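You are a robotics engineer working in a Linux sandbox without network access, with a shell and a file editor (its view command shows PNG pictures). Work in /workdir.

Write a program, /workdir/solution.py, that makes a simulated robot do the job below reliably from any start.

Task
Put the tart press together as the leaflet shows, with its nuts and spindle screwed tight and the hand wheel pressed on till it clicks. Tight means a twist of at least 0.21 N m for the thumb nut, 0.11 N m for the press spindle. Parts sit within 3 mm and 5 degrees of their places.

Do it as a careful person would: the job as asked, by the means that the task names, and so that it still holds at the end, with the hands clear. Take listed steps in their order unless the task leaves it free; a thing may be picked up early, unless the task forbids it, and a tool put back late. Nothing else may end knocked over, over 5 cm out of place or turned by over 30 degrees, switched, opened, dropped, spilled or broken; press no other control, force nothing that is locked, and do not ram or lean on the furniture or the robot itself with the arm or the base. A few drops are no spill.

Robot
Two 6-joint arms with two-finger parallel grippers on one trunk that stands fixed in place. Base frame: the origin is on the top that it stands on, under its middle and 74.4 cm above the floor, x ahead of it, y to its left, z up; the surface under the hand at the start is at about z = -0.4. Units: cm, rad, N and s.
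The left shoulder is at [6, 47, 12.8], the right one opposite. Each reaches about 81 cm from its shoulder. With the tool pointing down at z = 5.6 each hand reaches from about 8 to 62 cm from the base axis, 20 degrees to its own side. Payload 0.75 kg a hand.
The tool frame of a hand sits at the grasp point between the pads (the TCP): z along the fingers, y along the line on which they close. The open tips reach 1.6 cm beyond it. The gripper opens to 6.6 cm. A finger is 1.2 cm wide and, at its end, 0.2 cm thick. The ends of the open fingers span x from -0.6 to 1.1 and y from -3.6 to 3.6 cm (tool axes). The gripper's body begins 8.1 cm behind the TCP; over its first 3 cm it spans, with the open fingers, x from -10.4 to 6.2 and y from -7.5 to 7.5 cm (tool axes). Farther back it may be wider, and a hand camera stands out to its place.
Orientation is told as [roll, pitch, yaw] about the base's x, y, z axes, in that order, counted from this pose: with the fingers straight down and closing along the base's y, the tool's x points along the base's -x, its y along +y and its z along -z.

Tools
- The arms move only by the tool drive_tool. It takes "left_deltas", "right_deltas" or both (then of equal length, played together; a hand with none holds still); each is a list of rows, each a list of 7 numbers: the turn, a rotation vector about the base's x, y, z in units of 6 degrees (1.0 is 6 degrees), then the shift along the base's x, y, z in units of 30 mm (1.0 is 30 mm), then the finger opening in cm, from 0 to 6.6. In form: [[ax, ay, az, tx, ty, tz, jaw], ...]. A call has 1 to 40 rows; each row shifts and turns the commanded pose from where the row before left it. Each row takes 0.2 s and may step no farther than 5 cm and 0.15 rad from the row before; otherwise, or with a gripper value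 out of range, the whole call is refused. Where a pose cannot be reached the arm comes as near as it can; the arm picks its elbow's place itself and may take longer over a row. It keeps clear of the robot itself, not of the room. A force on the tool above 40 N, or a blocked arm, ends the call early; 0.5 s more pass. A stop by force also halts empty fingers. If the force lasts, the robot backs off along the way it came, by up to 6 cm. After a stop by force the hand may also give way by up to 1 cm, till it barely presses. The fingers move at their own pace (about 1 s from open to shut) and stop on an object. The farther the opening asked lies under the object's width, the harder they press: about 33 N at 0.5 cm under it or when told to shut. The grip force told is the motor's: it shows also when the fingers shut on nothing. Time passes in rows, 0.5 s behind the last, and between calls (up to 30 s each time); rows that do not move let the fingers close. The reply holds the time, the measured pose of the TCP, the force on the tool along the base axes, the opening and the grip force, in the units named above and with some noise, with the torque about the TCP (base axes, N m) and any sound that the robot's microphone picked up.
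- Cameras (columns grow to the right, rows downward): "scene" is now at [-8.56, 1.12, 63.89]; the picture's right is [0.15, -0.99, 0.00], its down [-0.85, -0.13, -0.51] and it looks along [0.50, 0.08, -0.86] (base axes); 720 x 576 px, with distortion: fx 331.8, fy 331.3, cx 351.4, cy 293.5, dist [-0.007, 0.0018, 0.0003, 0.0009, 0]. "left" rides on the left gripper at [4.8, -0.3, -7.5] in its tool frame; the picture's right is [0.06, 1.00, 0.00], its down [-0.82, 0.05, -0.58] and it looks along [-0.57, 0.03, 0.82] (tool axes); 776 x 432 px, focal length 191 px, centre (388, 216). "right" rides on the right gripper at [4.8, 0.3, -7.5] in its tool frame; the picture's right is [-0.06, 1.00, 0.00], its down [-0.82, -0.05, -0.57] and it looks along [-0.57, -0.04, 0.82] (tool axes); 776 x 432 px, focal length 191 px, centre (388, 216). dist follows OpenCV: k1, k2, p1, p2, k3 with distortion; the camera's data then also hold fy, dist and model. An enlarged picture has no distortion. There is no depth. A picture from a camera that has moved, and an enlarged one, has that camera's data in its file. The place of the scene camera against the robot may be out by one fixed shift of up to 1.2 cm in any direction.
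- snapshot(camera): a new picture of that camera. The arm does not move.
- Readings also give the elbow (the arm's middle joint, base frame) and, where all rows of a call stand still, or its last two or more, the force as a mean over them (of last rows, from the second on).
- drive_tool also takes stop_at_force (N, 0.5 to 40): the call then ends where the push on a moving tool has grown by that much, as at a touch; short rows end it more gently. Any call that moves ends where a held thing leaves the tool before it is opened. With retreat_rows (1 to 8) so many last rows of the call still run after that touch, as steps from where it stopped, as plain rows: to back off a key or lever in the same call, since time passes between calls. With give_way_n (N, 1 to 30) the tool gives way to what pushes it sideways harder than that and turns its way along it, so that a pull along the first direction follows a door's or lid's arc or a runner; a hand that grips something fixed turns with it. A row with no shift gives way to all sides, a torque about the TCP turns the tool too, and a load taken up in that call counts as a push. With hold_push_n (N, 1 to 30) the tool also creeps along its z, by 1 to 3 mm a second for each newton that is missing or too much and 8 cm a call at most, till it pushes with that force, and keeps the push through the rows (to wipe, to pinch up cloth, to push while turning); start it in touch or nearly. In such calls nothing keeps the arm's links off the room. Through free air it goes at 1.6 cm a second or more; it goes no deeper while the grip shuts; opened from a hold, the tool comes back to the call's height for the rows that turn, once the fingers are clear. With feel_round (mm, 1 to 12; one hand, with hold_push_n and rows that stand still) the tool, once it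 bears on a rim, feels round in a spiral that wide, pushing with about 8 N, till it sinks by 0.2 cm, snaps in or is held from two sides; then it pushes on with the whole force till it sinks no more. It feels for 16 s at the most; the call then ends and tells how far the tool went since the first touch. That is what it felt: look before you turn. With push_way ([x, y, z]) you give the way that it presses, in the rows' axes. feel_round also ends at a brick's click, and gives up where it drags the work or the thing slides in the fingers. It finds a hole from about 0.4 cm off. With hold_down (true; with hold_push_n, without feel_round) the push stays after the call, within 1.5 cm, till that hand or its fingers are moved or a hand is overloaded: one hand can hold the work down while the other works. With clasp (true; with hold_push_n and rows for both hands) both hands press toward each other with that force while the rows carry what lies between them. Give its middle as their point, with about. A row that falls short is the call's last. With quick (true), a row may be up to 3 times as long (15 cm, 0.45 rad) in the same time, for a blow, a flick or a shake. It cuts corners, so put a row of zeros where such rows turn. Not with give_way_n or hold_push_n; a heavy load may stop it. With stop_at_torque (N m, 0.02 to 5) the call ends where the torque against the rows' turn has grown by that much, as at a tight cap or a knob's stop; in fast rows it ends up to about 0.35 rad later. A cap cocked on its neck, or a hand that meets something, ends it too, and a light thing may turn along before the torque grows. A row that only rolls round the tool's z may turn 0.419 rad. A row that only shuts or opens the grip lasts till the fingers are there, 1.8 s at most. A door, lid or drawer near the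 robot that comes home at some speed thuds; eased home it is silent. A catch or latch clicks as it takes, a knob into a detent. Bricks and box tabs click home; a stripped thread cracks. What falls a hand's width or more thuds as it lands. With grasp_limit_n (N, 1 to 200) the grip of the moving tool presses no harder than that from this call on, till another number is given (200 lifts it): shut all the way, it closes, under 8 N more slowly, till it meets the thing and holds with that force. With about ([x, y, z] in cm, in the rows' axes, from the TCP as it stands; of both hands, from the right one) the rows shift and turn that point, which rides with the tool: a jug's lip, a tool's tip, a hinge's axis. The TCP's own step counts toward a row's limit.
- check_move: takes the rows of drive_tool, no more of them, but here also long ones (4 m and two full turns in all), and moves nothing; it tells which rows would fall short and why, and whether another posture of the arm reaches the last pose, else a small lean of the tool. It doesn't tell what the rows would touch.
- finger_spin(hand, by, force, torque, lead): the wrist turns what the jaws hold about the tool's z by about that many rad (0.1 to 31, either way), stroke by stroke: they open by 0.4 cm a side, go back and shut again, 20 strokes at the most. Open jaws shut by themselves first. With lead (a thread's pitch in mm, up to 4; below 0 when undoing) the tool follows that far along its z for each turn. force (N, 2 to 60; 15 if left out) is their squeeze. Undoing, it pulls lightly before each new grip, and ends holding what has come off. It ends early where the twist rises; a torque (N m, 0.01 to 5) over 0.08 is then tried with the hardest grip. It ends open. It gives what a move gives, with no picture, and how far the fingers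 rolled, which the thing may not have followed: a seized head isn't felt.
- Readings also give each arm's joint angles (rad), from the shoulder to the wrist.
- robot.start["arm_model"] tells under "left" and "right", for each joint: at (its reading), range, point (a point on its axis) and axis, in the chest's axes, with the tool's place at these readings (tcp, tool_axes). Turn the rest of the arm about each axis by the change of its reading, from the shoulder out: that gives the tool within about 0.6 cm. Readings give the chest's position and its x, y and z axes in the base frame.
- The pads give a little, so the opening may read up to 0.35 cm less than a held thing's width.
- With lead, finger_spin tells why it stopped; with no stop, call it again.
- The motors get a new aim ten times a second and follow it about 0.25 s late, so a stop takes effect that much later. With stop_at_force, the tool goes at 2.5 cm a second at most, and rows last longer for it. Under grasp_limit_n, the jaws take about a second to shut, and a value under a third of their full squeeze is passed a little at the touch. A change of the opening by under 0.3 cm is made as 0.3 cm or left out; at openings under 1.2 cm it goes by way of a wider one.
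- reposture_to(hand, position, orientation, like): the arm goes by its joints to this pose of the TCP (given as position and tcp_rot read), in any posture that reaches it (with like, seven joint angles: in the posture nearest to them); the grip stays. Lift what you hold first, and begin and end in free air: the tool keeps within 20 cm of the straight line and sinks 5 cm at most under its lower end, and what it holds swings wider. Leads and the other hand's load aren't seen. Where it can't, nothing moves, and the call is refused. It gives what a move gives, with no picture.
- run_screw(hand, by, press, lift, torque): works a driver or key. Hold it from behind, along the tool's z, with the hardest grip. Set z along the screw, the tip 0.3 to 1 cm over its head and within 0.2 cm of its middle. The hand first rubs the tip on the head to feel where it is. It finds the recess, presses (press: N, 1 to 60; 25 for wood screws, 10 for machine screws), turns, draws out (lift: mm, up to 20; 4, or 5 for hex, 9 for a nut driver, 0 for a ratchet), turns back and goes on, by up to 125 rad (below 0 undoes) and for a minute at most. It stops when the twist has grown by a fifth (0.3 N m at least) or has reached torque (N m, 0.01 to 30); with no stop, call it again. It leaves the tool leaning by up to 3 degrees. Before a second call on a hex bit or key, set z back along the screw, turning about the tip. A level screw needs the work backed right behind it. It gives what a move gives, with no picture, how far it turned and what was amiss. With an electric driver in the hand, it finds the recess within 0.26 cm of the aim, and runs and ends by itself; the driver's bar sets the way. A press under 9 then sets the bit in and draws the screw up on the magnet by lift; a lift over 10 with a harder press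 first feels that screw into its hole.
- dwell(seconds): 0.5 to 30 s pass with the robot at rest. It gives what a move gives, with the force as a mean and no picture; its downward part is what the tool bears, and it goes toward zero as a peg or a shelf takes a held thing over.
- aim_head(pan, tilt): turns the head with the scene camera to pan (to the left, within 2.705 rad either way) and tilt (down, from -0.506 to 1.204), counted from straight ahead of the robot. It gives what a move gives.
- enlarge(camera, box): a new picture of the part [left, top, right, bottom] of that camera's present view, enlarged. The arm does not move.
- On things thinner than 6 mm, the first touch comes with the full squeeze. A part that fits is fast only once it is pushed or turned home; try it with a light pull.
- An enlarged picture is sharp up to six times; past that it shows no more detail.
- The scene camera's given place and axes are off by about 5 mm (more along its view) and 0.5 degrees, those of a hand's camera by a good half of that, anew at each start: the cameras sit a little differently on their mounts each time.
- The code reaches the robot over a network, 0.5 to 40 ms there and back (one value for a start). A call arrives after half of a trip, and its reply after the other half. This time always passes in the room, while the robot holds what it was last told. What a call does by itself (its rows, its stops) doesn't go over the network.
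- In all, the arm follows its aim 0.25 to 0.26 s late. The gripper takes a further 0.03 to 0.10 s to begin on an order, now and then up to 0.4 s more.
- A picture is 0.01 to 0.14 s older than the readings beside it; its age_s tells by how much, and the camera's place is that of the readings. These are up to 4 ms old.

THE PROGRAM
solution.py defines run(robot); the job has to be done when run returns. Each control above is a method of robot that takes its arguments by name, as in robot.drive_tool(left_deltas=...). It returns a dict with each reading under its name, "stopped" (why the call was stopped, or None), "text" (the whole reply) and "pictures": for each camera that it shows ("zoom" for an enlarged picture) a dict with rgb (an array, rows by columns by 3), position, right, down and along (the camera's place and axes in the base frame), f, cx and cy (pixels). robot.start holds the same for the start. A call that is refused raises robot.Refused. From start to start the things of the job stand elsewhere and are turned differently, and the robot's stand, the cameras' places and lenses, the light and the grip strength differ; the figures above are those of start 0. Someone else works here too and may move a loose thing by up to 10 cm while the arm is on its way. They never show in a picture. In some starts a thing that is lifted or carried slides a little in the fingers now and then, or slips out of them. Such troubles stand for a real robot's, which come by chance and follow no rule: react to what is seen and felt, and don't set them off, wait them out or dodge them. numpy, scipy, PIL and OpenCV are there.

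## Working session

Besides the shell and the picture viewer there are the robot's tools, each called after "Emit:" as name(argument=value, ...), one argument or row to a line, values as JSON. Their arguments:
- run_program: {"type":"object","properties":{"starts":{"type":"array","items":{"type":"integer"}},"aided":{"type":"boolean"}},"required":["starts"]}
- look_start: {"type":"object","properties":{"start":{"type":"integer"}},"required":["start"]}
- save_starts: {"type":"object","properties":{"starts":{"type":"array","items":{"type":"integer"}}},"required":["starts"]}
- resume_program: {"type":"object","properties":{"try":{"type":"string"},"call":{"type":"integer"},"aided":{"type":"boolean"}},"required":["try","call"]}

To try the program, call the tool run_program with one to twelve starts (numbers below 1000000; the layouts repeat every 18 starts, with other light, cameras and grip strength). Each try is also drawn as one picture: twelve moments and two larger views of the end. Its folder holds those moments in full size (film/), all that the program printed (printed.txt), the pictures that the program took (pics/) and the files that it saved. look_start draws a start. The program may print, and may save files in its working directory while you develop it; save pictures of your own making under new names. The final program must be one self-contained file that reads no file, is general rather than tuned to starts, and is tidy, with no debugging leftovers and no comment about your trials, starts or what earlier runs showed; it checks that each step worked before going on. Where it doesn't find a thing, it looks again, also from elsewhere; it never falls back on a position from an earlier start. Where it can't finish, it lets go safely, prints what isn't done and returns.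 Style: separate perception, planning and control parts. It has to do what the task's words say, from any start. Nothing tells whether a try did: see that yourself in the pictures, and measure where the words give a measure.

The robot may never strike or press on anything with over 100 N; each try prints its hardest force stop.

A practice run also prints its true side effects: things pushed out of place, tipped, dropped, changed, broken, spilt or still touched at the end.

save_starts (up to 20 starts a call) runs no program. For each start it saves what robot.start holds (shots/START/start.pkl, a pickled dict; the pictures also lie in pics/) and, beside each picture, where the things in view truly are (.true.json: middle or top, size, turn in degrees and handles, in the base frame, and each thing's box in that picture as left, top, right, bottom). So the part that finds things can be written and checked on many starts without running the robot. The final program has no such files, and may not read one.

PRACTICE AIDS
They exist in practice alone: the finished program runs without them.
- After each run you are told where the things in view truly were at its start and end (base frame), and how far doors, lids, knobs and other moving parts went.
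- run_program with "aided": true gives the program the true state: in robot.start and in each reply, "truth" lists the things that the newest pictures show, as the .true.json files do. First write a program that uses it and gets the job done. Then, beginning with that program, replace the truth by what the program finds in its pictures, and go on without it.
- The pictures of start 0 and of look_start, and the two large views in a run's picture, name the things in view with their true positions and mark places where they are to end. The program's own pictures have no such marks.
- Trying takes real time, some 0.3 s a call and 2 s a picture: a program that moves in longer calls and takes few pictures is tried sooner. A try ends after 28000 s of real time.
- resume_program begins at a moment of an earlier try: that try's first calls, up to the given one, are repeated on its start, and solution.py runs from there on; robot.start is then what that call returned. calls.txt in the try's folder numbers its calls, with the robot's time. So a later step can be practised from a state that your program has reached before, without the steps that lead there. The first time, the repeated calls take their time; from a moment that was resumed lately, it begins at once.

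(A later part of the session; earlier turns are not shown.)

```bash
cd /workdir && cat src/k_task.py
```

```text
# ======================================================================
# The job
# ======================================================================

# A step of the leaflet: the part, its places along the base, and the kind of thing that guides it.  Then the heights
# of its foot: when it is home, where it meets its guide, from where it comes straight down, and how far above home
# it ends for the time being, because the hand can go no lower or its thread begins.  Then the force that sends it
# home, and the twist that makes it tight.
Step = collections.namedtuple("Step", "kind places guide foot entry clear gap push twist", defaults=(0.0, TOUCH, 0.0))
STEPS = (Step("peg", SEATS, "base", 2.2, 2.8, 2.8, push=24),
         Step("die", SEATS, "peg", 2.8, 4.0, 5.4, push=18),
         Step("tin", SEATS, "die", 4.02, 4.6, 5.4, gap=0.45),
         Step("spring", PILLARS, "base", 2.18, SHOULDER_TOP, STUD_TOP, gap=1.0),
         Step("plate", (0,), "base", 9.2, SHOULDER_TOP, STUD_TOP),
         Step("bush", PILLARS, "base", 9.2, SHOULDER_TOP, STUD_TOP, push=24),
         Step("punch", SEATS, "plate", 6.88, 8.9, 10.4),
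         Step("bar", (0,), "punch", 11.4, 12.4, 12.4),
         Step("bridge", (0,), "base", SHOULDER_TOP, STUD_TOP, STUD_TOP),
         Step("nut", PILLARS, "base", 15.65, STUD_TOP, STUD_TOP, gap=0.75, twist=0.21),
         Step("spindle", (0,), "bridge", 12.68, 16.45, 16.45, gap=1.09, twist=0.11),
         Step("wheel", (0,), "spindle", 18.5, 19.7, 19.7, push=FIRM_PUSH))
PUSH_FITS = ("peg", "bush", "wheel")
# The tops on which a dropped part may come to lie: their heights, and half their lengths and widths.
LEDGES = {"base": (2.45, (12.5, 5.5)), "plate": (10.4, (11.6, 2.8)), "bridge": (15.65, (11.6, 1.8))}
# The spindle lies on its side, and is stood in the block so that it can be gripped along its axis.
STAND_UP = Step("spindle", (0,), "block", 0.45, 2.9, 2.9)


class Fitter(Worker):
    """Takes parts and puts them in their places."""

    # ---- taking

    def sees(self, hand, thing, *spreads):
        """Looks closely at a thing, allowing for a narrow spread and then for a wide one, which needs a better match."""
        for spread, clearly in zip(spreads, (0.7, 0.77)):
            before = thing.local
            self.world.loosen(thing, np.multiply(spread, (1, 1, 1, 1, 1, thing.local[2, 2] < 0.9 or not thing.shape.round)))
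            middle = carried(self.world.pose(thing), thing.shape.middle)
            if self.look(hand, [thing], 1.6 if thing.shape.bound < 4 else 1.15, middle).get(thing, 0) > clearly:
                return True
            thing.local = before
        return False

    def lose(self, thing, reason):
        self.world.refuted.append((thing.kind, self.world.pose(thing)[:3, 3]))
        self.world.forget(thing)
        self.in_doubt = True
        raise Setback(f"the {thing.kind} {reason}")

    def hover(self, thing, choice, rise=PICK_RISE):
        """Brings the open fingers over a thing and looks at it."""
        hand, thing.grip = self.hands[choice.hand], choice.grip
        hand.jaw = openings(thing.grip)[1]
        self.travel(hand, self.room(hand).above(choice.tool, rise))
        if not self.sees(hand, thing, (0.15, 0.15, 0, 0, 0, 0.02), (0.5, 0.5, 0.1, 0.02, 0.02, 0.1)):
            self.lose(thing, "isn't where it was")
        return hand

    def inspect(self, thing):
        """Looks at a thing on the press from as near as a hand comes."""
        frame = self.world.pose(thing)
        for height in (2, 6, 10):
            choice = Planner(self.world, thing).reaching(upright(frame[:3, 3] + height * UP, yaw_of(frame)))
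            if choice.cost < np.inf:
                return self.hover(thing, choice)
        return self.lose(thing, "is out of reach")

    def reach_for(self, thing, choice, rise=PICK_RISE):
        """Brings the open fingers down round a thing."""
        before = self.world.pose(thing)
        hand = self.hover(thing, choice, rise)
        if self.in_doubt:
            raise Setback(f"something near the {thing.kind} has moved")
        tool = self.world.pose(thing) @ inverse(before) @ choice.tool
        if thing.holder and thing.shape.round:
            tool = pose(tool[:3, 3], choice.tool[:3, :3])
        above = self.room(hand).above(tool, rise)
        if np.abs(hand.miss(above, UP)[:2]).max() > 0.7:
            self.glide(hand, above)
        if self.descend(hand, tool, UP, 0.0) > 0.3:
            raise Setback(f"the {thing.kind} isn't free to be gripped")
        return hand

    def squeeze(self, hand, thing, force):
        hand.set_jaw(0.0, force)
        if not -0.6 < hand.opening - thing.grip.width < 0.25:
            raise Setback(f"the {thing.kind} was missed by the fingers")

    def grip(self, thing, choice):
        hand, world = self.reach_for(thing, choice), self.world
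        hand.relax(0.5)
        self.squeeze(hand, thing, thing.grip.force)
        held = inverse(hand.tool) @ world.pose(thing)
        held[1, 3] -= carried(held, UP * thing.grip.height)[1]
        thing.handled, thing.suspect = True, thing.holder is world.base
        world.put(thing, hand.name, hand.tool @ held, (0.06, 0.04, 0.05) + (thing.grip.tilt,) * 3)
        return hand

    def take(self, thing, choice):
        hand = self.grip(thing, choice)
        self.glide(hand, self.room(hand).above(hand.tool, PICK_RISE))
        self.check_hold(hand)

    def check_hold(self, hand):
        """Finds how the held thing sits in the fingers."""
        thing = hand.load
        firm = (0.06, 0.02, 0.08, *np.multiply(thing.grip.tilt, (0.5, 1.5, 0.5)))
        if not (self.sees(hand, thing, firm, (0.4, 0.03, 0.4, 0.03, 0.25, 0.03)) or thing.suspect):
            thing.suspect = True
            raise Setback(f"the {thing.kind} can't be made out in the fingers")

    # ---- putting down

    def tool_for(self, hand, frame):
        """The pose of the tool that puts what it holds at a pose, with the least turn."""
        thing = hand.load
        now = self.world.pose(thing)
        if thing.shape.round:
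            frame = pose(frame[:3, 3], turn_between(now[:3, 2], frame[:3, 2]) @ now[:3, :3])
        elif frame[:3, 0] @ now[:3, 0] < 0:
            frame = frame @ upright((0, 0, 0), np.pi)
        return frame @ inverse(thing.local)

    def bring_over(self, hand, goal):
        """Carries the held thing to where it can come straight down on a goal."""
        thing = hand.load
        for _ in range(3):
            held, choice = thing.local, Planner(self.world, thing).hovering(goal)
            if choice.cost == np.inf:
                raise Setback(f"the {thing.kind} can't be put down as it is held")
            self.travel(hand, choice.tool)
            self.check_hold(hand)
            if np.abs(carried(held, thing.shape.skin) - carried(thing.local, thing.shape.skin)).max() < 0.4:
                return

    def insert(self, hand, step, x):
        """Lines the held thing up just above the height at which it meets its guide, and lowers it."""
        thing, entry = hand.load, step.entry - step.foot
        lowest = step.gap if step.gap and not step.twist else step.gap - 0.6
        for attempt in range(3):
            self.descend(hand, self.tool_for(hand, self.goal(step, x).pose), thing.local[:3, 3], entry + 0.9)
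            self.check_hold(hand)
            tool, foot = self.tool_for(hand, self.goal(step, x).pose), thing.local[:3, 3]
            if np.abs(hand.miss(tool, foot) * (4, 4, 0, 40, 40, 50)).max() > 1:
                self.glide(hand, raised(tool, entry + 1.6))
                self.glide(hand, raised(tool, entry + 1.0))
            if step.kind == "tin":
                lowest = max(step.clear + 0.2 - tip_height(tool, hand.opening), 0.1)
            self.descend(hand, tool, foot, max(entry, lowest))
            height = self.descend(hand, tool, foot, lowest, 0.0, TOUCH + 5 * attempt)
            if step.push > TOUCH and height < entry - 0.1:
                height = self.descend(hand, tool, foot, lowest, 0.0, step.push)
            self.world.loosen(self.holder(step), (0.08, 0.08, 0, 0, 0, 0.008))
            if height - max(step.gap, lowest) < np.clip(step.clear - step.foot - step.gap - 0.25, 0.15, 0.6):
                return
            self.world.loosen(thing, (0, 0, 0, 0.01, 0.015, 0))
            self.glide(hand, raised(hand.tool, entry + 1.6 - height), free=False)
        thing.suspect = True
        raise Setback(f"the {thing.kind} doesn't go home")

    def withdraw(self, hand, thing):
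        """Takes the hand off a thing, and looks where that rests."""
        hand.relax()
        hand.set_jaw(openings(thing.grip)[1])
        self.glide(hand, raised(hand.tool, PICK_RISE))
        near = (0.08, 0.08, 0.2, 0.025, 0.025, 0.02) if thing.holder else (0.2, 0.2, 0.01, 0.003, 0.003, 0.04)
        if not self.sees(hand, thing, near, np.multiply(near, (5, 5, 4, 10, 10, 4))):
            self.lose(thing, "isn't where it was put")

    def rise(self, hand, step):
        """Lifts the hand and what it holds straight off the press."""
        lowest = self.world.pose(hand.load)[:3, 3] if hand.load else carried(hand.tool, UP)
        if within(np.abs(carried(inverse(self.world.pose(self.world.base)), lowest)), (0, 0), (13, 5)):
            self.lift(hand, max(step.clear + 2 - lowest[2], 0))

    def release(self, hand, holder, frame):
        thing = hand.load
        thing.suspect = False
        self.world.put(thing, holder, self.tool_for(hand, frame) @ thing.local, np.zeros(6))
        self.withdraw(hand, thing)

    def press(self, thing, step, x):
        """Presses a push fit home with the fingertips."""
        grip, home = GRIPS[thing.kind], self.goal(step, x).pose
        top = raised(home, thing.shape.height - grip.height + grip.depth + TIP_PADDING)
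        choice = Planner(self.world, thing).reaching(top)
        if choice.cost == np.inf:
            raise Setback(f"no hand can press the {thing.kind}")
        hand = self.hands[choice.hand]
        hand.jaw = 1.0 if thing.kind == "peg" else 2.2
        self.travel(hand, raised(choice.tool, PICK_RISE - 0.7))
        self.look(hand)
        tool = self.goal(step, x).pose @ inverse(home) @ choice.tool
        self.descend(hand, tool, UP, thing.local[2, 3] - step.foot + 0.3)
        self.descend(hand, tool, UP, -0.7, 0.0, FIRM_PUSH)
        felt = tip_height(hand.tool, hand.opening) - thing.shape.height - step.foot
        self.world.put(thing, self.world.base, raised(self.goal(step, x).pose, max(felt, 0)), np.zeros(6))
        self.glide(hand, raised(hand.tool, 1.0), free=False)
        self.withdraw(hand, thing)
        if felt < -0.5:
            raise Setback(f"the fingertips went past the {thing.kind}")

    def lower(self, hand, frame):
        tool, foot = self.tool_for(hand, frame), hand.load.local[:3, 3]
        self.descend(hand, tool, foot, 0.6)
        self.descend(hand, tool, foot, -0.8 if hand.load.grip.force > TOUCH else -0.1, 0.0)
        self.release(hand, None, frame)

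    def put_down(self, hand, stop):
        self.bring_over(hand, stop)
        if self.in_doubt:
            raise Setback("something on the table has moved")
        self.lower(hand, stop.pose)

    def slide(self, thing):
        """Draws a long thing into the open by one end.  It stays low, because the other end may swing down."""
        choice, end = Planner(self.world, thing).sliding(self.world.pose(thing))
        if choice.cost == np.inf:
            self.lose(thing, "offers no grasp")
        hand = self.grip(thing, choice)
        thing.suspect = True
        self.glide(hand, self.room(hand).above(hand.tool, 1.0), free=False)
        self.glide(hand, raised(self.tool_for(hand, end), 1.0), free=False)
        self.lower(hand, end)

    # ---- screwing

    def steady(self, hand, thing, step, rise=0.0):
        """Brings the open fingertips to a height over their hold on a part, which is deeper till the part is seated."""
        for gain in [0.9] + [0.5] * 7:
            lean = angle_between(-hand.tool[:3, 2], UP)
            height = thing.grip.height + 0.15 + lean - np.clip(thing.local[2, 3] - step.foot, 0, lean + 0.05) + rise
            pad = carried(hand.tool, UP * (FINGER_SECTIONS[0, 0] - thing.grip.depth))
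            miss = self.world.pose(thing)[:3, 3] + UP * height - pad
            if np.abs(miss).max() < 0.16 + 0.25 * rise:
                return
            hand.bend(np.clip(gain * miss, -0.7, 0.7))

    def regrip(self, hand, thing, step, roll, force):
        """Lets go of a part on its thread, turns the last joint to an angle, and grips the part again."""
        hand.set_jaw(openings(thing.grip)[1])
        hand.settle()
        self.steady(hand, thing, step, 0.45)
        hand.roll(roll)
        self.world.loosen(self.world.base, (0.03, 0.03, 0, 0, 0, 0.003))
        if not self.sees(hand, thing, (0, 0, 0.15, 0, 0, 0), (0.05, 0.05, 0.4, 0.03, 0.03, 0)):
            self.lose(thing, "has left its thread")
        self.steady(hand, thing, step)
        self.squeeze(hand, thing, force)

    def tighten(self, hand, thing, step):
        """Turns a seated part on with a firm grip.  Tells whether it bore its twist on top of the wrist's friction."""
        self.regrip(hand, thing, step, -0.5, HARDEST)
        felt = [0.0, 0.0]
        while hand.aim[5] < 0.7 and np.mean(felt[-2:]) < 1.5 * step.twist + 0.1:
            hand.roll(hand.aim[5] + (0.07 if len(felt) > 4 and np.mean(felt[-2:]) < 0.09 else 0.03))
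            felt.append(hand.twist)
        return np.convolve(felt[-6:], (0.5, 0.5)).max() > step.twist + 0.12

    def stroke(self, hand, thing, step):
        """Turns a part on with a grip so light that it slips once the part is seated.  Tells whether it is."""
        first, last = self.room(hand, [thing]).rolls(hand.angles, openings(thing.grip)[1])
        near = thing.local[2, 3] < step.foot + 0.38
        self.regrip(hand, thing, step, first, 12 if near else 8)
        gripped = hand.tool
        if thing.local[2, 3] > step.foot + step.gap - 0.2:
            hand.bend(-0.15 * UP)
        for angle in np.linspace(first, last, 7 if near else 2)[1:]:
            hand.roll(angle)
            if hand.twist > 0.13 or np.linalg.norm(hand.miss(gripped, UP)[:3] / (0.27, 0.27, 0.5)) > 1:
                return near
        return thing.local[2, 3] < step.foot + 0.03

    def screw(self, thing, step):
        """Runs a part down its thread and tightens it."""
        hand = self.reach_for(thing, Planner(self.world, thing).spinning(self.world.pose(thing)), SPIN_RISE)
        for count in range(1, 31):
            if (self.stroke(hand, thing, step) or count % 12 == 0) and self.tighten(hand, thing, step):
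                hand.set_jaw(openings(thing.grip)[1])
                self.glide(hand, raised(hand.tool, SPIN_RISE))
                return
        raise Setback(f"the {thing.kind} turns without end")

    # ---- the leaflet's steps

    def holder(self, step):
        return self.world.block if step is STAND_UP else self.world.base

    def goal(self, step, x):
        """Where a part belongs, given where its guides truly are."""
        offsets = [thing.local[:2, 3] - (thing.place, 0) for thing in self.world.of_kind(step.guide)
                   if thing.place is not None and abs(thing.place - x) < 4]
        place = np.r_[np.mean(offsets or [(0, 0)], 0) + (x, 0), step.foot]
        return Goal(self.world.pose(self.holder(step)) @ pose(place), step.clear - step.foot + 2.0, step.gap,
                    1.25 if step is STAND_UP else 0.45)

    def fit(self, hand, step, x):
        self.bring_over(hand, self.goal(step, x))
        self.insert(hand, step, x)
        self.release(hand, self.holder(step), raised(self.goal(step, x).pose, step.gap * bool(step.twist)))
        self.rise(hand, step)

    def is_seated(self, thing, step, x):
        turn = 0.0 if thing.shape.round else wrapped(yaw_of(thing.local), np.pi)
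        return (thing.holder is self.world.base and np.abs(thing.local[:3, 3] - (x, 0, step.foot)).max() < 0.3
                and max(angle_between(thing.local[:3, 2], UP), abs(turn)) < np.radians(5))

    def finish(self, thing, step, x):
        """Screws or presses home a part that is on its guide, and checks that it sits in its place."""
        def unclicked():
            return step.kind == "wheel" and not any(hand.clicks for hand in self.hands.values())

        if step.twist:
            self.screw(thing, step)
        elif step.kind in ("peg", "bush") or unclicked():
            self.press(thing, step, x)
        if self.is_seated(thing, step, x) and not unclicked():
            thing.place = x

    def take_stock(self, step, x):
        """Looks again for all things; for a part that a hand has lost also at its place, in the block and on the press."""
        world = self.world
        unfitted = [thing for thing in world.of_kind(step.kind) if thing.place is None]
        lost = [thing for thing in unfitted if not thing.known] * any(thing.handled for thing in unfitted)
        self.survey()
        self.in_doubt = False
        for thing, guide in itertools.product(lost, [step] + [STAND_UP] * (step.kind == "spindle")):
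            heights = np.linspace(guide.foot, guide.entry, 1 + int(guide.entry - guide.foot))
            leans = (0, 0.3, 0.6) if thing.shape.round and len(heights) < 5 else (0,)
            rests = [pose(UP * (height + lean), rotation((lean, 0, 0))) for height in heights for lean in leans]
            self.rummage(thing, self.holder(guide), x, (2, 2), rests, guided=True)
        self.search(toppled=True)
        for thing, (kind, (height, span)) in itertools.product(lost, LEDGES.items()):
            if kind == "base" or world.of_kind(kind)[0].place is not None:
                self.rummage(thing, world.base, 0, span, [raised(rest, height) for rest in thing.shape.rests])
        for tin in world.of_kind("tin"):
            if any(thing.known for thing in lost) and tin.place is not None and self.overview.belies(tin):
                self.lose(tin, "has been knocked out of its die")

    def part_for(self, step, x):
        """The part that is in hand, or else the free one nearest to a place."""
        if self.in_doubt:
            self.take_stock(step, x)
        world, place = self.world, self.goal(step, x).pose[:3, 3]
        things = [thing for thing in world.of_kind(step.kind) if thing.known and thing.place is None]
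        if not things or not world.base.known:
            self.in_doubt = True
            raise Setback(f"no {step.kind if world.base.known else 'base'} is to be seen")
        return min(things, key=lambda thing: (thing.holder not in HANDS, flat_distance(world.pose(thing)[:3, 3], place)))

    def move(self, thing, step, x):
        """Takes a part to its place, or to a stop on the way there."""
        if step.kind == "spindle" and abs(thing.local[2, 2]) < 0.87:
            step = STAND_UP
        planner, goal = Planner(self.world, thing), self.goal(step, x)
        if thing.holder not in HANDS:
            choice = planner.first_grasp(self.world.pose(thing), goal)
            if choice.cost == np.inf:
                self.slide(thing)
                return
            self.take(thing, choice)
        hand = self.hands[thing.holder]
        self.rise(hand, step)
        stop = planner.next_stop(goal)
        if stop is goal:
            self.fit(hand, step, x)
        else:
            thing.stopovers += 1
            self.put_down(hand, stop)

    def advance(self, step, x):
        """Does the next thing that brings a part toward a place."""
        def on_guide():
            return (thing.holder is self.world.base and flat_distance(thing.local[:3, 3], (x, 0)) < 0.3
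                    and thing.local[2, 3] < step.entry + 0.1 and thing.local[2, 2] > 0.985)

        thing = self.part_for(step, x)
        if thing.holder is self.world.base and not (on_guide() and self.world.doubt(thing, thing.holder).max() < 0.25):
            self.inspect(thing)
        if not on_guide() or not (step.twist or step.kind in PUSH_FITS or self.is_seated(thing, step, x)):
            self.move(thing, step, x)
        if on_guide():
            self.finish(thing, step, x)
        if thing.holder is self.world.base and thing.place is None:
            raise Setback(f"the {thing.kind} doesn't sit in its place")

    def recover(self, step):
        """Frees the hands after a setback."""
        for hand in self.hands.values():
            if hand.load:
                hand.call("dwell", seconds=1.5)
                if hand.opening < 0.5 * hand.load.grip.width:
                    self.world.forget(hand.load)
                    self.in_doubt = True
            if not hand.load and hand.jaw == 0:
                hand.relax()
                hand.set_jaw(min(hand.opening + 1.3, 6.6))
            if hand.tool[2, 3] < STUD_TOP + 5:
                self.lift(hand, 2.0)
            self.rise(hand, step)

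    def undone(self):
        """The steps and places that still lack their parts, in the leaflet's order."""
        return [(step, x) for step in STEPS for x in step.places
                if not any(thing.place == x for thing in self.world.of_kind(step.kind))]

    def accomplish(self, step, x):
        """Works at a place till it is another's turn.  Tells whether it got so far."""
        self.world.mishaps.clear()
        self.world.refuted.clear()
        for hand in self.hands.values():
            hand.clicks = 0
        for _ in range(14):
            try:
                self.advance(step, x)
            except (Setback, self.robot.Refused) as setback:
                print(f"Setback: {setback}.")
                self.world.mishaps.append(self.last_goal)
                with contextlib.suppress(Setback, self.robot.Refused):
                    self.recover(step)
            if (step, x) not in self.undone()[:1]:
                return True
        return False

    def assemble(self):
        for _ in range(2 * len(self.undone())):
            if not (self.undone() and self.accomplish(*self.undone()[0])):
                return

    def stand_back(self):
        """Puts down whatever is still held and takes the hands clear."""
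        for hand in sorted(self.hands.values(), key=lambda hand: not hand.load) * 2:
            with contextlib.suppress(Setback, self.robot.Refused):
                if hand.load:
                    self.put_down(hand, Planner(self.world, hand.load).any_stop())
                self.park(hand)


def run(robot):
    fitter = Fitter(robot)
    fitter.get_ready()
    fitter.assemble()
    fitter.stand_back()
    undone = [step.kind for step, _ in fitter.undone()]
    print("Not fitted: " + ", ".join(undone) + "." if undone else "The press is put together.")
```

```bash
cd /workdir && cat dev/dry.py && cat src/h_plan.py
```

```text
# planner-only dry run: python dev/dry.py layout|state.pkl ...
exec(open('/workdir/dev/p2.py').read())
class R:
    Refused=KeyboardInterrupt
    start={}
def tele(s,c,*a,**k): s.world.angles[s.name]=np.array(c[-1]); s.aim=np.array(c[-1]); s.world.openings[s.name]=s.load.grip.width if s.load else s.jaw
Hand.follow=tele; Hand.send=lambda s,*a,**k: tele(s,[s.angles]); Hand.call=lambda *a,**k: None
Worker.look=lambda s,h,f=(),*a: {t:1 for t in f}
def desc(s,h,tool,p,height,*a):
    z=max(height,0) if not (h.load and h.load.kind in('nut','spindle') and 0<height<.5) else height+.6
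    q=s.room(h).arm.solve(raised(tool,z)); tele(h,[q]); h.clicks=1; return z
Worker.descend=desc
def sq(s,h,t,f): h.jaw=0; s.world.openings[h.name]=t.grip.width
Fitter.squeeze=sq
def screw(s,t,step):
    c=Planner(s.world,t).spinning(s.world.pose(t)); h=s.reach_for(t,c,SPIN_RISE); a,b=s.room(h,[t]).rolls(h.angles,openings(t.grip)[1])
    out.append(f'(lean{np.degrees(angle_between(-c.tool[:3,2],UP)):.0f} {b-a:.1f})'); t.local[2,3]=step.foot; s.glide(h,raised(h.tool,.7))
Fitter.screw=screw
_g=Fitter.grip
def g(s,t,c):
    out.append(f"{t.kind[:3]}{c.hand[0].upper()}{np.degrees(angle_between(-c.tool[:3,2],UP)):.0f}"+(f"!{c.cost:.1f}" if c.cost>3.5 else '')+'*'*(c.grip!=GRIPS[t.kind])); return _g(s,t,c)
Fitter.grip=g
def ts(s,*a):
    s.in_doubt=False
Fitter.take_stock=ts
_r=Router.route
def rt(s):
    try: return _r(s)
    except Setback: out.append(str([(q,g.round(2),s.room.arm.forward(q)[:3,3]) for q,g in s.ends])+str(s.load and s.load.kind)+str(s.opening)); raise
Router.route=rt
P=print
print=lambda m: out[-1]==m or out.append(m)
for a in sys.argv[1:]:
    w,_=state(a) if 'pkl' in a else layout(int(a))
    if w is None: continue
    f=Fitter.__new__(Fitter); f.robot=R; f.world=w; f.hands={n:Hand(R,w,n) for n in HANDS}; f.in_doubt=False; f.last_goal=np.zeros(6); out=['']; t=time.time()
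    f.assemble(); f.stand_back(); P(a,f'{time.time()-t:.0f}s','OK' if not f.undone() else 'FAIL',*out,flush=True)
# ======================================================================
# Planning
# ======================================================================

# A thing's place; from what height above it the thing comes straight down; how far above it the fingers let go;
# how far the tool may lean.
Goal = collections.namedtuple("Goal", "pose rise gap tilt")
Choice = collections.namedtuple("Choice", "cost hand tool grip")
NO_CHOICE = Choice(np.inf, None, None, None)
PICK_RISE, SPIN_RISE = 3.5, 1.6
JOINT_LEVERS = np.array([45, 45, 35, 20, 20, 10])


def cheapest(choices):
    return min(choices, key=lambda choice: choice.cost, default=NO_CHOICE)


def steps_between(start, end):
    twist = twist_between(start, end)
    count = 1 + int(np.linalg.norm(twist * (1, 1, 1, 20, 20, 20)))
    return [nudged(start, twist * (i + 1) / count) for i in range(count)]


def length_of(way):
    return np.linalg.norm(np.diff(way, axis=0) * JOINT_LEVERS, axis=1).sum()


def depth_in(mask):
    return cv2.distanceTransform(mask.astype(np.uint8), cv2.DIST_L2, 5)


def box_points(low, high, spacing):
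    return np.array(list(itertools.product(*[np.linspace(a, b, 2 + int((b - a) / spacing)) for a, b in zip(low, high)])))


def box_gaps(beyond):
    """Signed distances from a box, given how far points lie beyond its sides."""
    return np.linalg.norm(np.maximum(beyond, 0), axis=-1) + np.minimum(beyond.max(-1), 0)


def body_gap(points):
    boxes = np.array(BODY_BOXES)[:, :, None]
    return box_gaps(np.maximum(boxes[:, 0] - points, points - boxes[:, 1])).min(initial=np.inf)


def finger_gap(points, narrowest, widest):
    x, y, z = points.T
    back, front, inner, outer = (np.interp(-z, -FINGER_SECTIONS[:, 0], column) for column in FINGER_SECTIONS.T[1:])
    beyond = [np.maximum(back - x, x - front), np.maximum(narrowest / 2 + inner - abs(y), abs(y) - widest / 2 - outer),
              np.maximum(z - FINGER_SECTIONS[0, 0], FINGER_SECTIONS[-1, 0] - z)]
    return box_gaps(np.stack(beyond, 1)).min(initial=np.inf)


class Room:
    """What one arm has to keep clear of, and the ways that it can take."""

    HULL = np.concatenate([box_points(*box, 4.0) for box in BODY_BOXES])
    TRUNK = np.concatenate([box_points(*box, 1.5) for box in TRUNK_BOXES])
    PEDESTAL = Lathe([(7.0, 0), (7.0, 9), (5.5, 16), (0, 16)]).skin(1.5)
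    LEAST_BEND = 0.3

    def __init__(self, world, hand, ignored=()):
        self.hand, self.arm, self.mishaps = hand, world.kinematics(hand), world.mishaps
        self.points = np.concatenate(
            [carried(world.pose(thing), thing.shape.skin) for thing in world.known()
             if thing not in ignored and thing.holder not in HANDS]
            + [self.TRUNK] + [self.PEDESTAL + arm.shoulder * (1, 1, 0) for arm in world.arms.values()])
        self.tree = cKDTree(self.points)
        walled = world.heights == WALL
        self.wall_gaps, self.heights = depth_in(~walled) - depth_in(walled), world.heights * ~walled
        self.wide_heights = cv2.dilate(self.heights, disc(3))
        self.limits = world.arms[hand].limits + (0.06, -0.06)
        self.limits[2, 0], self.limits[4, 0] = world.arms[hand].kink + self.LEAST_BEND, 0.3
        self.limits[3] = (-2.2, 2.2)

    def levelled(self):
        """The same room without what stands in the map."""
        room = copy.copy(self)
        room.heights = room.wide_heights = np.zeros(MAP_SIZE)
        return room

    def solve(self, tool, margin=0.0):
        angles = self.arm.solve(tool)
        if angles is not None and within(angles, self.limits[:, 0] + margin, self.limits[:, 1] - margin):
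            return angles
        return None

    def ground_gap(self, points, heights):
        return min((points[:, 2] - heights[map_index(points)]).min(),
                   map_coordinates(self.wall_gaps, (points[:, :2] - MAP_LOW).T, order=1, mode="nearest").min())

    def hand_gap(self, tool, narrowest, widest):
        points = carried(inverse(tool), self.points)
        points = points[within(points, (-14, -10, -19), (9, 10, 4))]
        return min(body_gap(points) - 0.2, finger_gap(points, narrowest, widest),
                   self.ground_gap(carried(tool, self.HULL), self.heights) - 0.6,
                   self.ground_gap(carried(tool, np.concatenate(finger_pieces(widest))), self.heights) * 10, 2.0)

    def zone_gap(self, angles, opening):
        """How far the hand is from where the robot would hold it back, going by its motors."""
        arm = self.arm.arm
        centres = carried(inverse(arm.forward(angles)), FOOT_ZONE + arm.shoulder * (1, 1, 0))
        return min(body_gap(centres) + 1.0, finger_gap(centres, 0, opening + 1.1)) - ZONE_RADIUS

    def arm_gap(self, angles, opening):
        shoulder, _, elbow, wrist = self.arm.joints(angles)[:4]
        line = np.concatenate([np.linspace((shoulder + elbow) / 2, elbow, 5), np.linspace(elbow, wrist, 11)])
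        return min(self.tree.query(line, distance_upper_bound=8)[0].min() - 3.8,
                   self.ground_gap(line, self.wide_heights) - 3.5, self.zone_gap(angles, opening),
                   body_gap(carried(inverse(self.arm.forward(angles)), line[:-3])) - 2.6, 2.0)

    def load_gap(self, frame, shape):
        points = carried(frame, shape.skin[::4])
        return min(self.tree.query(points, distance_upper_bound=3)[0].min() - 0.3, self.ground_gap(points, self.heights))

    def above(self, tool, rise):
        """The pose from which the tool comes down: straight above, but a little outward where the arm's foot is near."""
        way = (tool[:3, 3] - self.arm.shoulder) * (1, 1, 0)
        return shifted(tool, rise * (UP + unit(way) * np.interp(np.linalg.norm(way), (13, 19), (0.5, 0))))

    def cost(self, tool, rise, narrowest, widest):
        """How awkward it is to come down to a pose of the tool; infinite if that cannot be done."""
        ends = [self.solve(tool, 0.04), self.solve(self.above(tool, rise), 0.02)]
        if ends[0] is None or ends[1] is None or np.abs(ends[0] - ends[1]).max() > 1.2:
            return np.inf
        gap = self.hand_gap(tool, narrowest, widest)
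        arm_gap = min(self.arm_gap(angles, widest) for angles in ends) if gap > 0.08 else 0.0
        if arm_gap < 0.3 or self.hand_gap(self.above(tool, rise), narrowest, widest) < 0:
            return np.inf
        margins = np.minimum(np.min(ends, 0) - self.limits[:, 0], self.limits[:, 1] - np.max(ends, 0))
        return (0.3 / max(self.hand_gap(raised(tool, 1.0), narrowest, widest), 0.08) + 0.02 / gap
                + (0.05 / (margins + 0.03)).sum() + 2.0 * max(0.45 - (np.min(ends, 0) - self.limits[:, 0])[2], 0)
                + 0.1 * abs(ends[0][3]) + 0.03 * abs(ends[0][5]) + 4.0 * max(1.3 - arm_gap, 0)
                + sum(0.8 * np.exp(-3 * ((ends[1] - angles) ** 2).sum()) for angles in self.mishaps))

    def rolls(self, angles, opening):
        """The ends of the free turn of the last joint."""
        def is_free(roll):
            rolled = np.r_[angles[:5], roll]
            tool = raised(self.arm.forward(rolled), 1.0)
            return min(self.hand_gap(tool, opening, opening), self.arm_gap(rolled, opening)) > 0.5

        return [[angles[5], *itertools.takewhile(is_free, np.linspace(angles[5], end, 30)[1:])][-1] for end in (-2.6, 2.6)]

    def line(self, start, end):
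        """Angles along a straight line between two poses of the tool, as far as it can be followed."""
        steps = (self.solve(tool, -0.05) for tool in steps_between(start, end))
        return list(itertools.takewhile(lambda angles: angles is not None, steps))

    def posture(self, bearing, reach, height, yaw=0.0, tilt=0.0):
        """A pose of the tool, told from the shoulder."""
        place = self.arm.shoulder * (1, 1, 0) + about_z(bearing) @ (reach, 0, height)
        return pose(place, about_z(bearing) @ about_y(-tilt) @ about_z(yaw) @ FINGERS_DOWN)


class Router:
    """Finds a free way between two sets of angles, as the corners of straight lines in the joints."""

    GOOD_GAP = 1.5

    def __init__(self, room, start, end, opening, load):
        self.room, self.levelled, self.opening, self.load = room, room.levelled(), opening, load
        self.ends = [(angles, np.minimum(gaps - 0.1, 0.65 * gaps)) for angles in (start, end) for gaps in [self.gaps(angles)]]
        self.is_free = functools.lru_cache(maxsize=None)(self._is_free)

    def gap(self, room, angles):
        tool = room.arm.forward(angles)
        return min(room.hand_gap(tool, self.opening, self.opening), room.arm_gap(angles, self.opening) + 0.4,
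                   room.load_gap(tool @ self.load.local, self.load.shape) if self.load else np.inf, self.GOOD_GAP)

    def gaps(self, angles):
        """The gap to everything and, since the map may overstate, that to the known things alone."""
        gap = self.gap(self.room, angles)
        return np.array([gap, self.gap(self.levelled, angles) if gap < self.GOOD_GAP else gap])

    def keeps_off(self, angles):
        """Whether a posture has good gaps, which may shrink toward those at the way's ends."""
        least = np.min([gaps + 0.12 * length_of([angles, end]) for end, gaps in self.ends], 0)
        return (self.gaps(angles) >= np.minimum(least, self.GOOD_GAP)).all()

    def _is_free(self, a, b):
        steps = np.linspace(b, a, 3 + int(length_of([a, b]) / 2))
        return all(self.keeps_off(steps[i]) for i in sorted(range(len(steps)), key=lambda i: i % 4))

    def is_open(self, way):
        return all(self.is_free(tuple(a), tuple(b)) for a, b in zip(way, way[1:]))

    def ways_up(self, angles):
        """The plain ways from a posture into the open: straight up, and on to postures high over the table."""
        room, tool = self.room, self.room.arm.forward(angles)
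        reach = flat_distance(tool[:3, 3], room.arm.shoulder)
        lifts = [room.solve(raised(tool, height - tool[2, 3])) for height in (14, 22, 29) if height > tool[2, 3] + 1]
        swing = np.clip(np.mean([at[0] for at, _ in self.ends]) - angles[0], -0.3, 0.3)
        hubs = [room.solve(room.posture(angles[0] + turn, hub, height))
                for turn, hub, height in ((0, np.clip(reach - 4, 22, 48), 24), (0, np.clip(reach - 8, 26, 42), 32),
                                          (0, 24, 24), (swing, np.clip(reach - 4, 22, 44), 26))]
        lifts = [lift for lift in lifts if lift is not None and np.abs(lift - angles).max() < 2]
        hubs = [np.r_[hub[:5], roll] for hub in hubs if hub is not None for roll in (angles[5], 0)]
        return ([[angles]] + [[angles, stop] for stop in lifts + hubs]
                + [[angles, lift, hub] for lift in lifts[-2:] for hub in hubs])

    def grope(self, angles, dice):
        """A way of random steps that leads higher and into more room."""
        way = [angles]
        for _ in range(dice.integers(1, 5)):
            steps = np.clip(way[-1] + dice.normal(0, 1, (60, 6)) * dice.uniform(1, 5, (60, 1)) / JOINT_LEVERS,
                            *self.room.limits.T)
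            steps = sorted(steps, key=lambda step: -self.room.arm.forward(step)[2, 3] - 5 * self.gap(self.room, step))
            way += itertools.islice((step for step in steps if self.is_open([way[-1], step])), 1)
        return way

    def route(self):
        dice, stems = np.random.default_rng(len(self.room.mishaps)), [[angles] for angles, _ in self.ends]
        outs, backs = [], []
        for _ in range(8):
            for ways, stem in zip((outs, backs), stems):
                ways += [stem[:-1] + way for way in self.ways_up(stem[-1])]
            pairs = sorted(itertools.product(outs, backs), key=lambda pair: length_of(pair[0] + pair[1][::-1]))
            for out, back in pairs:
                if self.is_open(out) and self.is_open(back) and self.is_open([out[-1], back[-1]]):
                    return out[1:] + back[::-1]
            for ways in (outs, backs):
                ways[:] = [way for way in ways if dice.random() < 0.4 and self.is_open(way)]
            stems = [self.grope(angles, dice) for angles, _ in self.ends]
        raise Setback(f"there is no free way for the {self.room.hand} arm")


def openings(grip):
    """The opening of the fingers on a part, and as they come and go."""
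    return grip.width, min(grip.width + grip.slack, 6.6)


def spins(shape, frame, step):
    """The turns about its own axis after which a thing offers the same sides to level fingers."""
    if not shape.round:
        return np.array([0, np.pi])
    if abs(frame[2, 2]) < 0.9:
        return np.arctan2(frame[2, 1], frame[2, 0]) + np.add.outer((0, np.pi), (0, 0.2, -0.2, 0.4, -0.4)).ravel()
    return np.arange(0, 2 * np.pi, step)


def grasp(grip, frame, tilt, along=0.0, centred=False):
    """The tool's pose that grips a thing across its y axis, leaning by tilt about that axis."""
    pad = np.array([0.0 if centred else 0.25, 0, FINGER_SECTIONS[0, 0] - grip.depth])
    tool = frame @ pose((along, 0, grip.height), about_y(tilt) @ FINGERS_DOWN) @ pose(-pad)
    return raised(tool, max(0.0, 0.05 - tip_height(tool, grip.width)))


class Planner:
    """Chooses hands, grasps and stopovers that bring one thing to its goal."""

    def __init__(self, world, thing):
        self.thing, self.bare, self.usual = thing, world.bare, GRIPS[thing.kind]
        self.rooms = {hand: Room(world, hand, [thing]) for hand in HANDS}
        self.rests = sorted(thing.shape.rests + [thing.shape.tipped(np.pi / 2)] * (thing.kind in ("tin", "punch")),
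                            key=lambda rest: -rest[2, 2])
        self.fair_cost = 2.9 + 2 * thing.stopovers + 2.2 * (thing.kind == "spindle")

    def taking(self, hand, grip, frame, tilt, along=0.0):
        tools = [grasp(grip, frame @ upright((0, 0, 0), spin), tilt, along) for spin in spins(self.thing.shape, frame, 0.17)]
        return cheapest(Choice(self.rooms[hand].cost(tool, PICK_RISE, *openings(grip)) + 2 * abs(tool[2, 1]), hand, tool, grip)
                        for tool in tools)

    def placing(self, hand, grip, held, goal, spares=(0.0, 0.3)):
        """The best pose of the tool from which the thing, held in some way, comes straight down on a goal.
        The hand must have room down to the first spare height over that or, at a cost, to a later one."""
        for i, gap in enumerate(np.add(goal.gap, spares)):
            tools = [raised(goal.pose, gap) @ upright((0, 0, 0), spin) @ inverse(held)
                     for spin in spins(self.thing.shape, np.eye(4), 0.085)]
            choice = cheapest(Choice(self.rooms[hand].cost(tool, goal.rise - gap, *openings(grip)) + i, hand,
                                     raised(tool, goal.rise - gap), grip) for tool in tools if abs(tool[2, 1]) < 0.3)
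            if choice.cost < np.inf:
                return choice
        return NO_CHOICE

    def hovering(self, goal):
        """The same for the thing as it is held now."""
        return self.placing(self.thing.holder, self.thing.grip, self.thing.local, goal, (0.25, 0.55))

    def direct(self, grip, frame, goal):
        """The best grasp with which the thing goes from a pose to its goal in one move."""
        best = NO_CHOICE
        for tilt, hand in itertools.product(np.radians([0, 12, -12, 24, -24, 36, -36, 45, -45, 54, -54, 63, -63]), HANDS):
            if abs(tilt) > goal.tilt or 3 * abs(tilt) + 1 > best.cost:
                break
            taking = self.taking(hand, grip, frame, tilt)
            if taking.cost < best.cost:
                cost = taking.cost + self.placing(hand, grip, inverse(taking.tool) @ frame, goal).cost + 3 * abs(tilt)
                best = cheapest([best, taking._replace(cost=cost)])
        return best

    def reaching(self, frame):
        """The best way to have the fingers round the thing at some pose."""
        return cheapest(choice._replace(cost=choice.cost + 3 * abs(tilt))
                        for tilt, hand in itertools.product(np.radians([0, 8, -8, 16, -16, 28, -28]), HANDS)
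                        for choice in [self.taking(hand, self.usual, frame, tilt)])

    def spots(self, hand, goal):
        """Free places on the table, first those that lie well for this hand and for the one nearest to the goal."""
        shoulders = [self.rooms[hand].arm.shoulder,
                     min((room.arm.shoulder for room in self.rooms.values()),
                         key=lambda shoulder: flat_distance(shoulder, goal.pose[:3, 3]))]
        free = self.bare.copy()
        free[map_index(self.rooms[hand].points)] = False
        space = depth_in(free)
        costs = (2.0 * np.maximum(15 - np.linalg.norm(MAP_CELLS, axis=2), 0) + np.maximum(8 - MAP_CELLS[..., 0], 0)
                 - 2.0 * np.minimum(space, self.thing.shape.bound + 4))
        for shoulder in shoulders:
            costs += np.maximum(np.abs(np.linalg.norm((MAP_CELLS - shoulder)[..., :2], axis=2) - 40) - 7, 0)
        costs[space < min(self.thing.shape.radius, 4) + 2.5] = np.inf
        for _ in range(14):
            best = np.unravel_index(np.argmin(costs), MAP_SIZE)
            if np.isfinite(costs[best]):
                yield MAP_CELLS[best]
                costs[np.linalg.norm(MAP_CELLS - MAP_CELLS[best], axis=2) < 6] = np.inf

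    def can_right(self, frame):
        """Whether the thing, toppled at some pose, offers a grasp with which it can be set more upright."""
        tilt = max(angle_between(frame[:3, 2], UP) - 0.8, 0)
        return any(self.taking(hand, self.usual, frame, side * tilt).cost < 3 for hand in HANDS for side in (1, -1))

    def stopover(self, hand, grip, held, goal, rest, most_cost):
        """A place on the table for a held thing, from which it can be set more upright or taken on to its goal."""
        shape, room = self.thing.shape, self.rooms[hand]
        standing = rest[2, 2] > 0.99
        yaws = [0.0] if shape.round and standing else np.arange(0, np.pi * (2 - standing), np.pi / 6)
        for spot, yaw in itertools.product(self.spots(hand, goal), yaws):
            stop = Goal(upright(spot, yaw) @ rest, PICK_RISE, 0.0, np.pi)
            skin = carried(stop.pose, shape.skin)
            if (self.bare[map_index(skin)].all() and room.tree.query(skin, distance_upper_bound=2)[0].min() > 1.5
                    and self.placing(hand, grip, held, stop, [0.2]).cost < 2.5
                    and (not most_cost or (self.direct(self.usual, stop.pose, goal).cost < most_cost
                                           if rest is self.rests[0] else self.can_right(stop.pose)))):
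                return stop
        return None

    def indirect(self, grip, frame, goal, most_cost):
        """A grasp that brings the thing to a stopover: nearer to its goal, more upright, or better to get at."""
        shape = self.thing.shape
        lean = angle_between(frame[:3, 2], UP)
        tilts = np.radians(np.arange(-180, 180, 9))
        alongs = (0.0,) if shape.round else (0.0, -1.5, 1.5)
        takings = [(abs(tilt), choice._replace(cost=choice.cost + 0.5 * abs(along)))
                   for tilt, along, hand in itertools.product(tilts[np.abs(np.abs(tilts) - lean) < 1.1], alongs, HANDS)
                   for choice in [self.taking(hand, grip, frame, tilt, along)] if choice.cost < np.inf]
        for rest in self.rests:
            next_lean = angle_between(rest[:3, 2], UP)
            fitting = [choice._replace(cost=choice.cost + 2 * max(abs(tilt - lean), abs(tilt - next_lean)))
                       for tilt, choice in takings if abs(tilt - next_lean) < 1.1]
            if rest is self.rests[0] or next_lean < lean - 0.8 or next_lean < lean + 0.3 and most_cost == np.inf:
                for choice in sorted(fitting, key=lambda choice: choice.cost)[:6 if most_cost == np.inf else 2]:
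                    if self.stopover(choice.hand, grip, inverse(choice.tool) @ frame, goal, rest, most_cost):
                        return choice
        return None

    def first_grasp(self, frame, goal):
        """The grasp to begin with: for a single move, unless that is awkward and a stopover is to be had."""
        usual = self.usual._replace(depth=0.25) if self.thing.holder and self.thing.kind == "tin" else self.usual
        for grip in [usual] + [SHANK_GRIP] * (self.thing.kind == "spindle") + [usual._replace(slack=0.6)]:
            choice = self.direct(grip, frame, goal)
            if choice.cost > self.fair_cost:
                choice = self.indirect(grip, frame, goal, choice.cost - 0.8) or choice
            if choice.cost < np.inf:
                break
        return choice

    def slides(self, frame):
        """The poses to which the thing can slide on the table without pushing anything, the nearest first."""
        def gap(at):
            skin = carried(at, shape.skin[::4])
            return min(room.tree.query(skin, distance_upper_bound=2)[0].min(), 1.5) - room.heights[map_index(skin)].max()

        shape, room = self.thing.shape, self.rooms["left"]
        moves = itertools.product(range(-12, 13, 2), range(-12, 13, 2), np.linspace(-0.9, 0.9, 7))
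        least = gap(frame) - 0.1
        for x, y, turn in sorted(moves, key=lambda move: np.linalg.norm(np.multiply(move, (1, 1, shape.bound)))):
            end = pose(frame[:3, 3] + (x, y, 0), about_z(turn) @ frame[:3, :3])
            if self.bare[map_index(end[:3, 3])] and gap(end) > 1.4 and all(gap(at) > least for at in steps_between(frame, end)):
                yield end

    def sliding(self, frame):
        """A grasp off the middle of a long thing, and where to slide it so that its middle can be gripped."""
        alongs = np.linspace(-0.75, 0.75, 12 * (not self.thing.shape.round)) * self.thing.shape.bound
        takings = sorted((choice._replace(cost=choice.cost + 2 * abs(tilt) + 0.1 * abs(along))
                          for tilt, along, hand in itertools.product(np.radians(range(-36, 37, 9)), alongs, HANDS)
                          for choice in [self.taking(hand, self.usual, frame, tilt, along)] if choice.cost < np.inf),
                         key=lambda choice: choice.cost)
        for end in self.slides(frame) if takings else ():
            for choice in takings[:8] if self.reaching(end).cost < 1.5 else ():
                tools = steps_between(choice.tool, end @ inverse(frame) @ choice.tool)
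                if all(self.rooms[choice.hand].cost(tool, PICK_RISE, *openings(self.usual)) < choice.cost for tool in tools):
                    return choice, end
        return NO_CHOICE, None

    def next_stop(self, goal):
        """Where the held thing goes next: to its goal, or to a stopover."""
        thing = self.thing
        tilt = angle_between(thing.local[:3, 2], -UP)
        cost = np.inf if thing.suspect or tilt > goal.tilt + 0.15 else self.hovering(goal).cost + 3 * tilt
        if cost > self.fair_cost - 0.4:
            for rest in self.rests if cost == np.inf else self.rests[:1]:
                stop = self.stopover(thing.holder, thing.grip, thing.local, goal, rest, cost - 0.4)
                if stop:
                    return stop
        return goal if cost < np.inf else self.any_stop()

    def any_stop(self):
        """Some place on the table near the hand for what it holds."""
        thing = self.thing
        near = Goal(pose(self.rooms[thing.holder].arm.shoulder), 0, 0, 0)
        for rest in self.rests:
            stop = self.stopover(thing.holder, thing.grip, thing.local, near, rest, None)
            if stop:
                return stop
        raise Setback(f"there is no place for the {thing.kind}")

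    def spinning(self, frame):
        """The grasp from which the last joint turns a part on its thread; it leans only as far as the reach asks."""
        choices = []
        for (hand, room), lean in itertools.product(self.rooms.items(), np.radians(np.arange(19))):
            way = frame[:3, 3] - room.arm.shoulder
            aim = upright(frame[:3, 3] + UP * (0.2 + lean), np.arctan2(way[1], way[0]))
            tool = grasp(self.usual, aim, -lean, centred=True)
            choices.append(Choice(room.cost(tool, SPIN_RISE, *openings(self.usual)) + 12 * lean, hand, tool, self.usual))
        if cheapest(choices).cost == np.inf:
            raise Setback(f"no hand can turn the {self.thing.kind}")
        return cheapest(choices)
```

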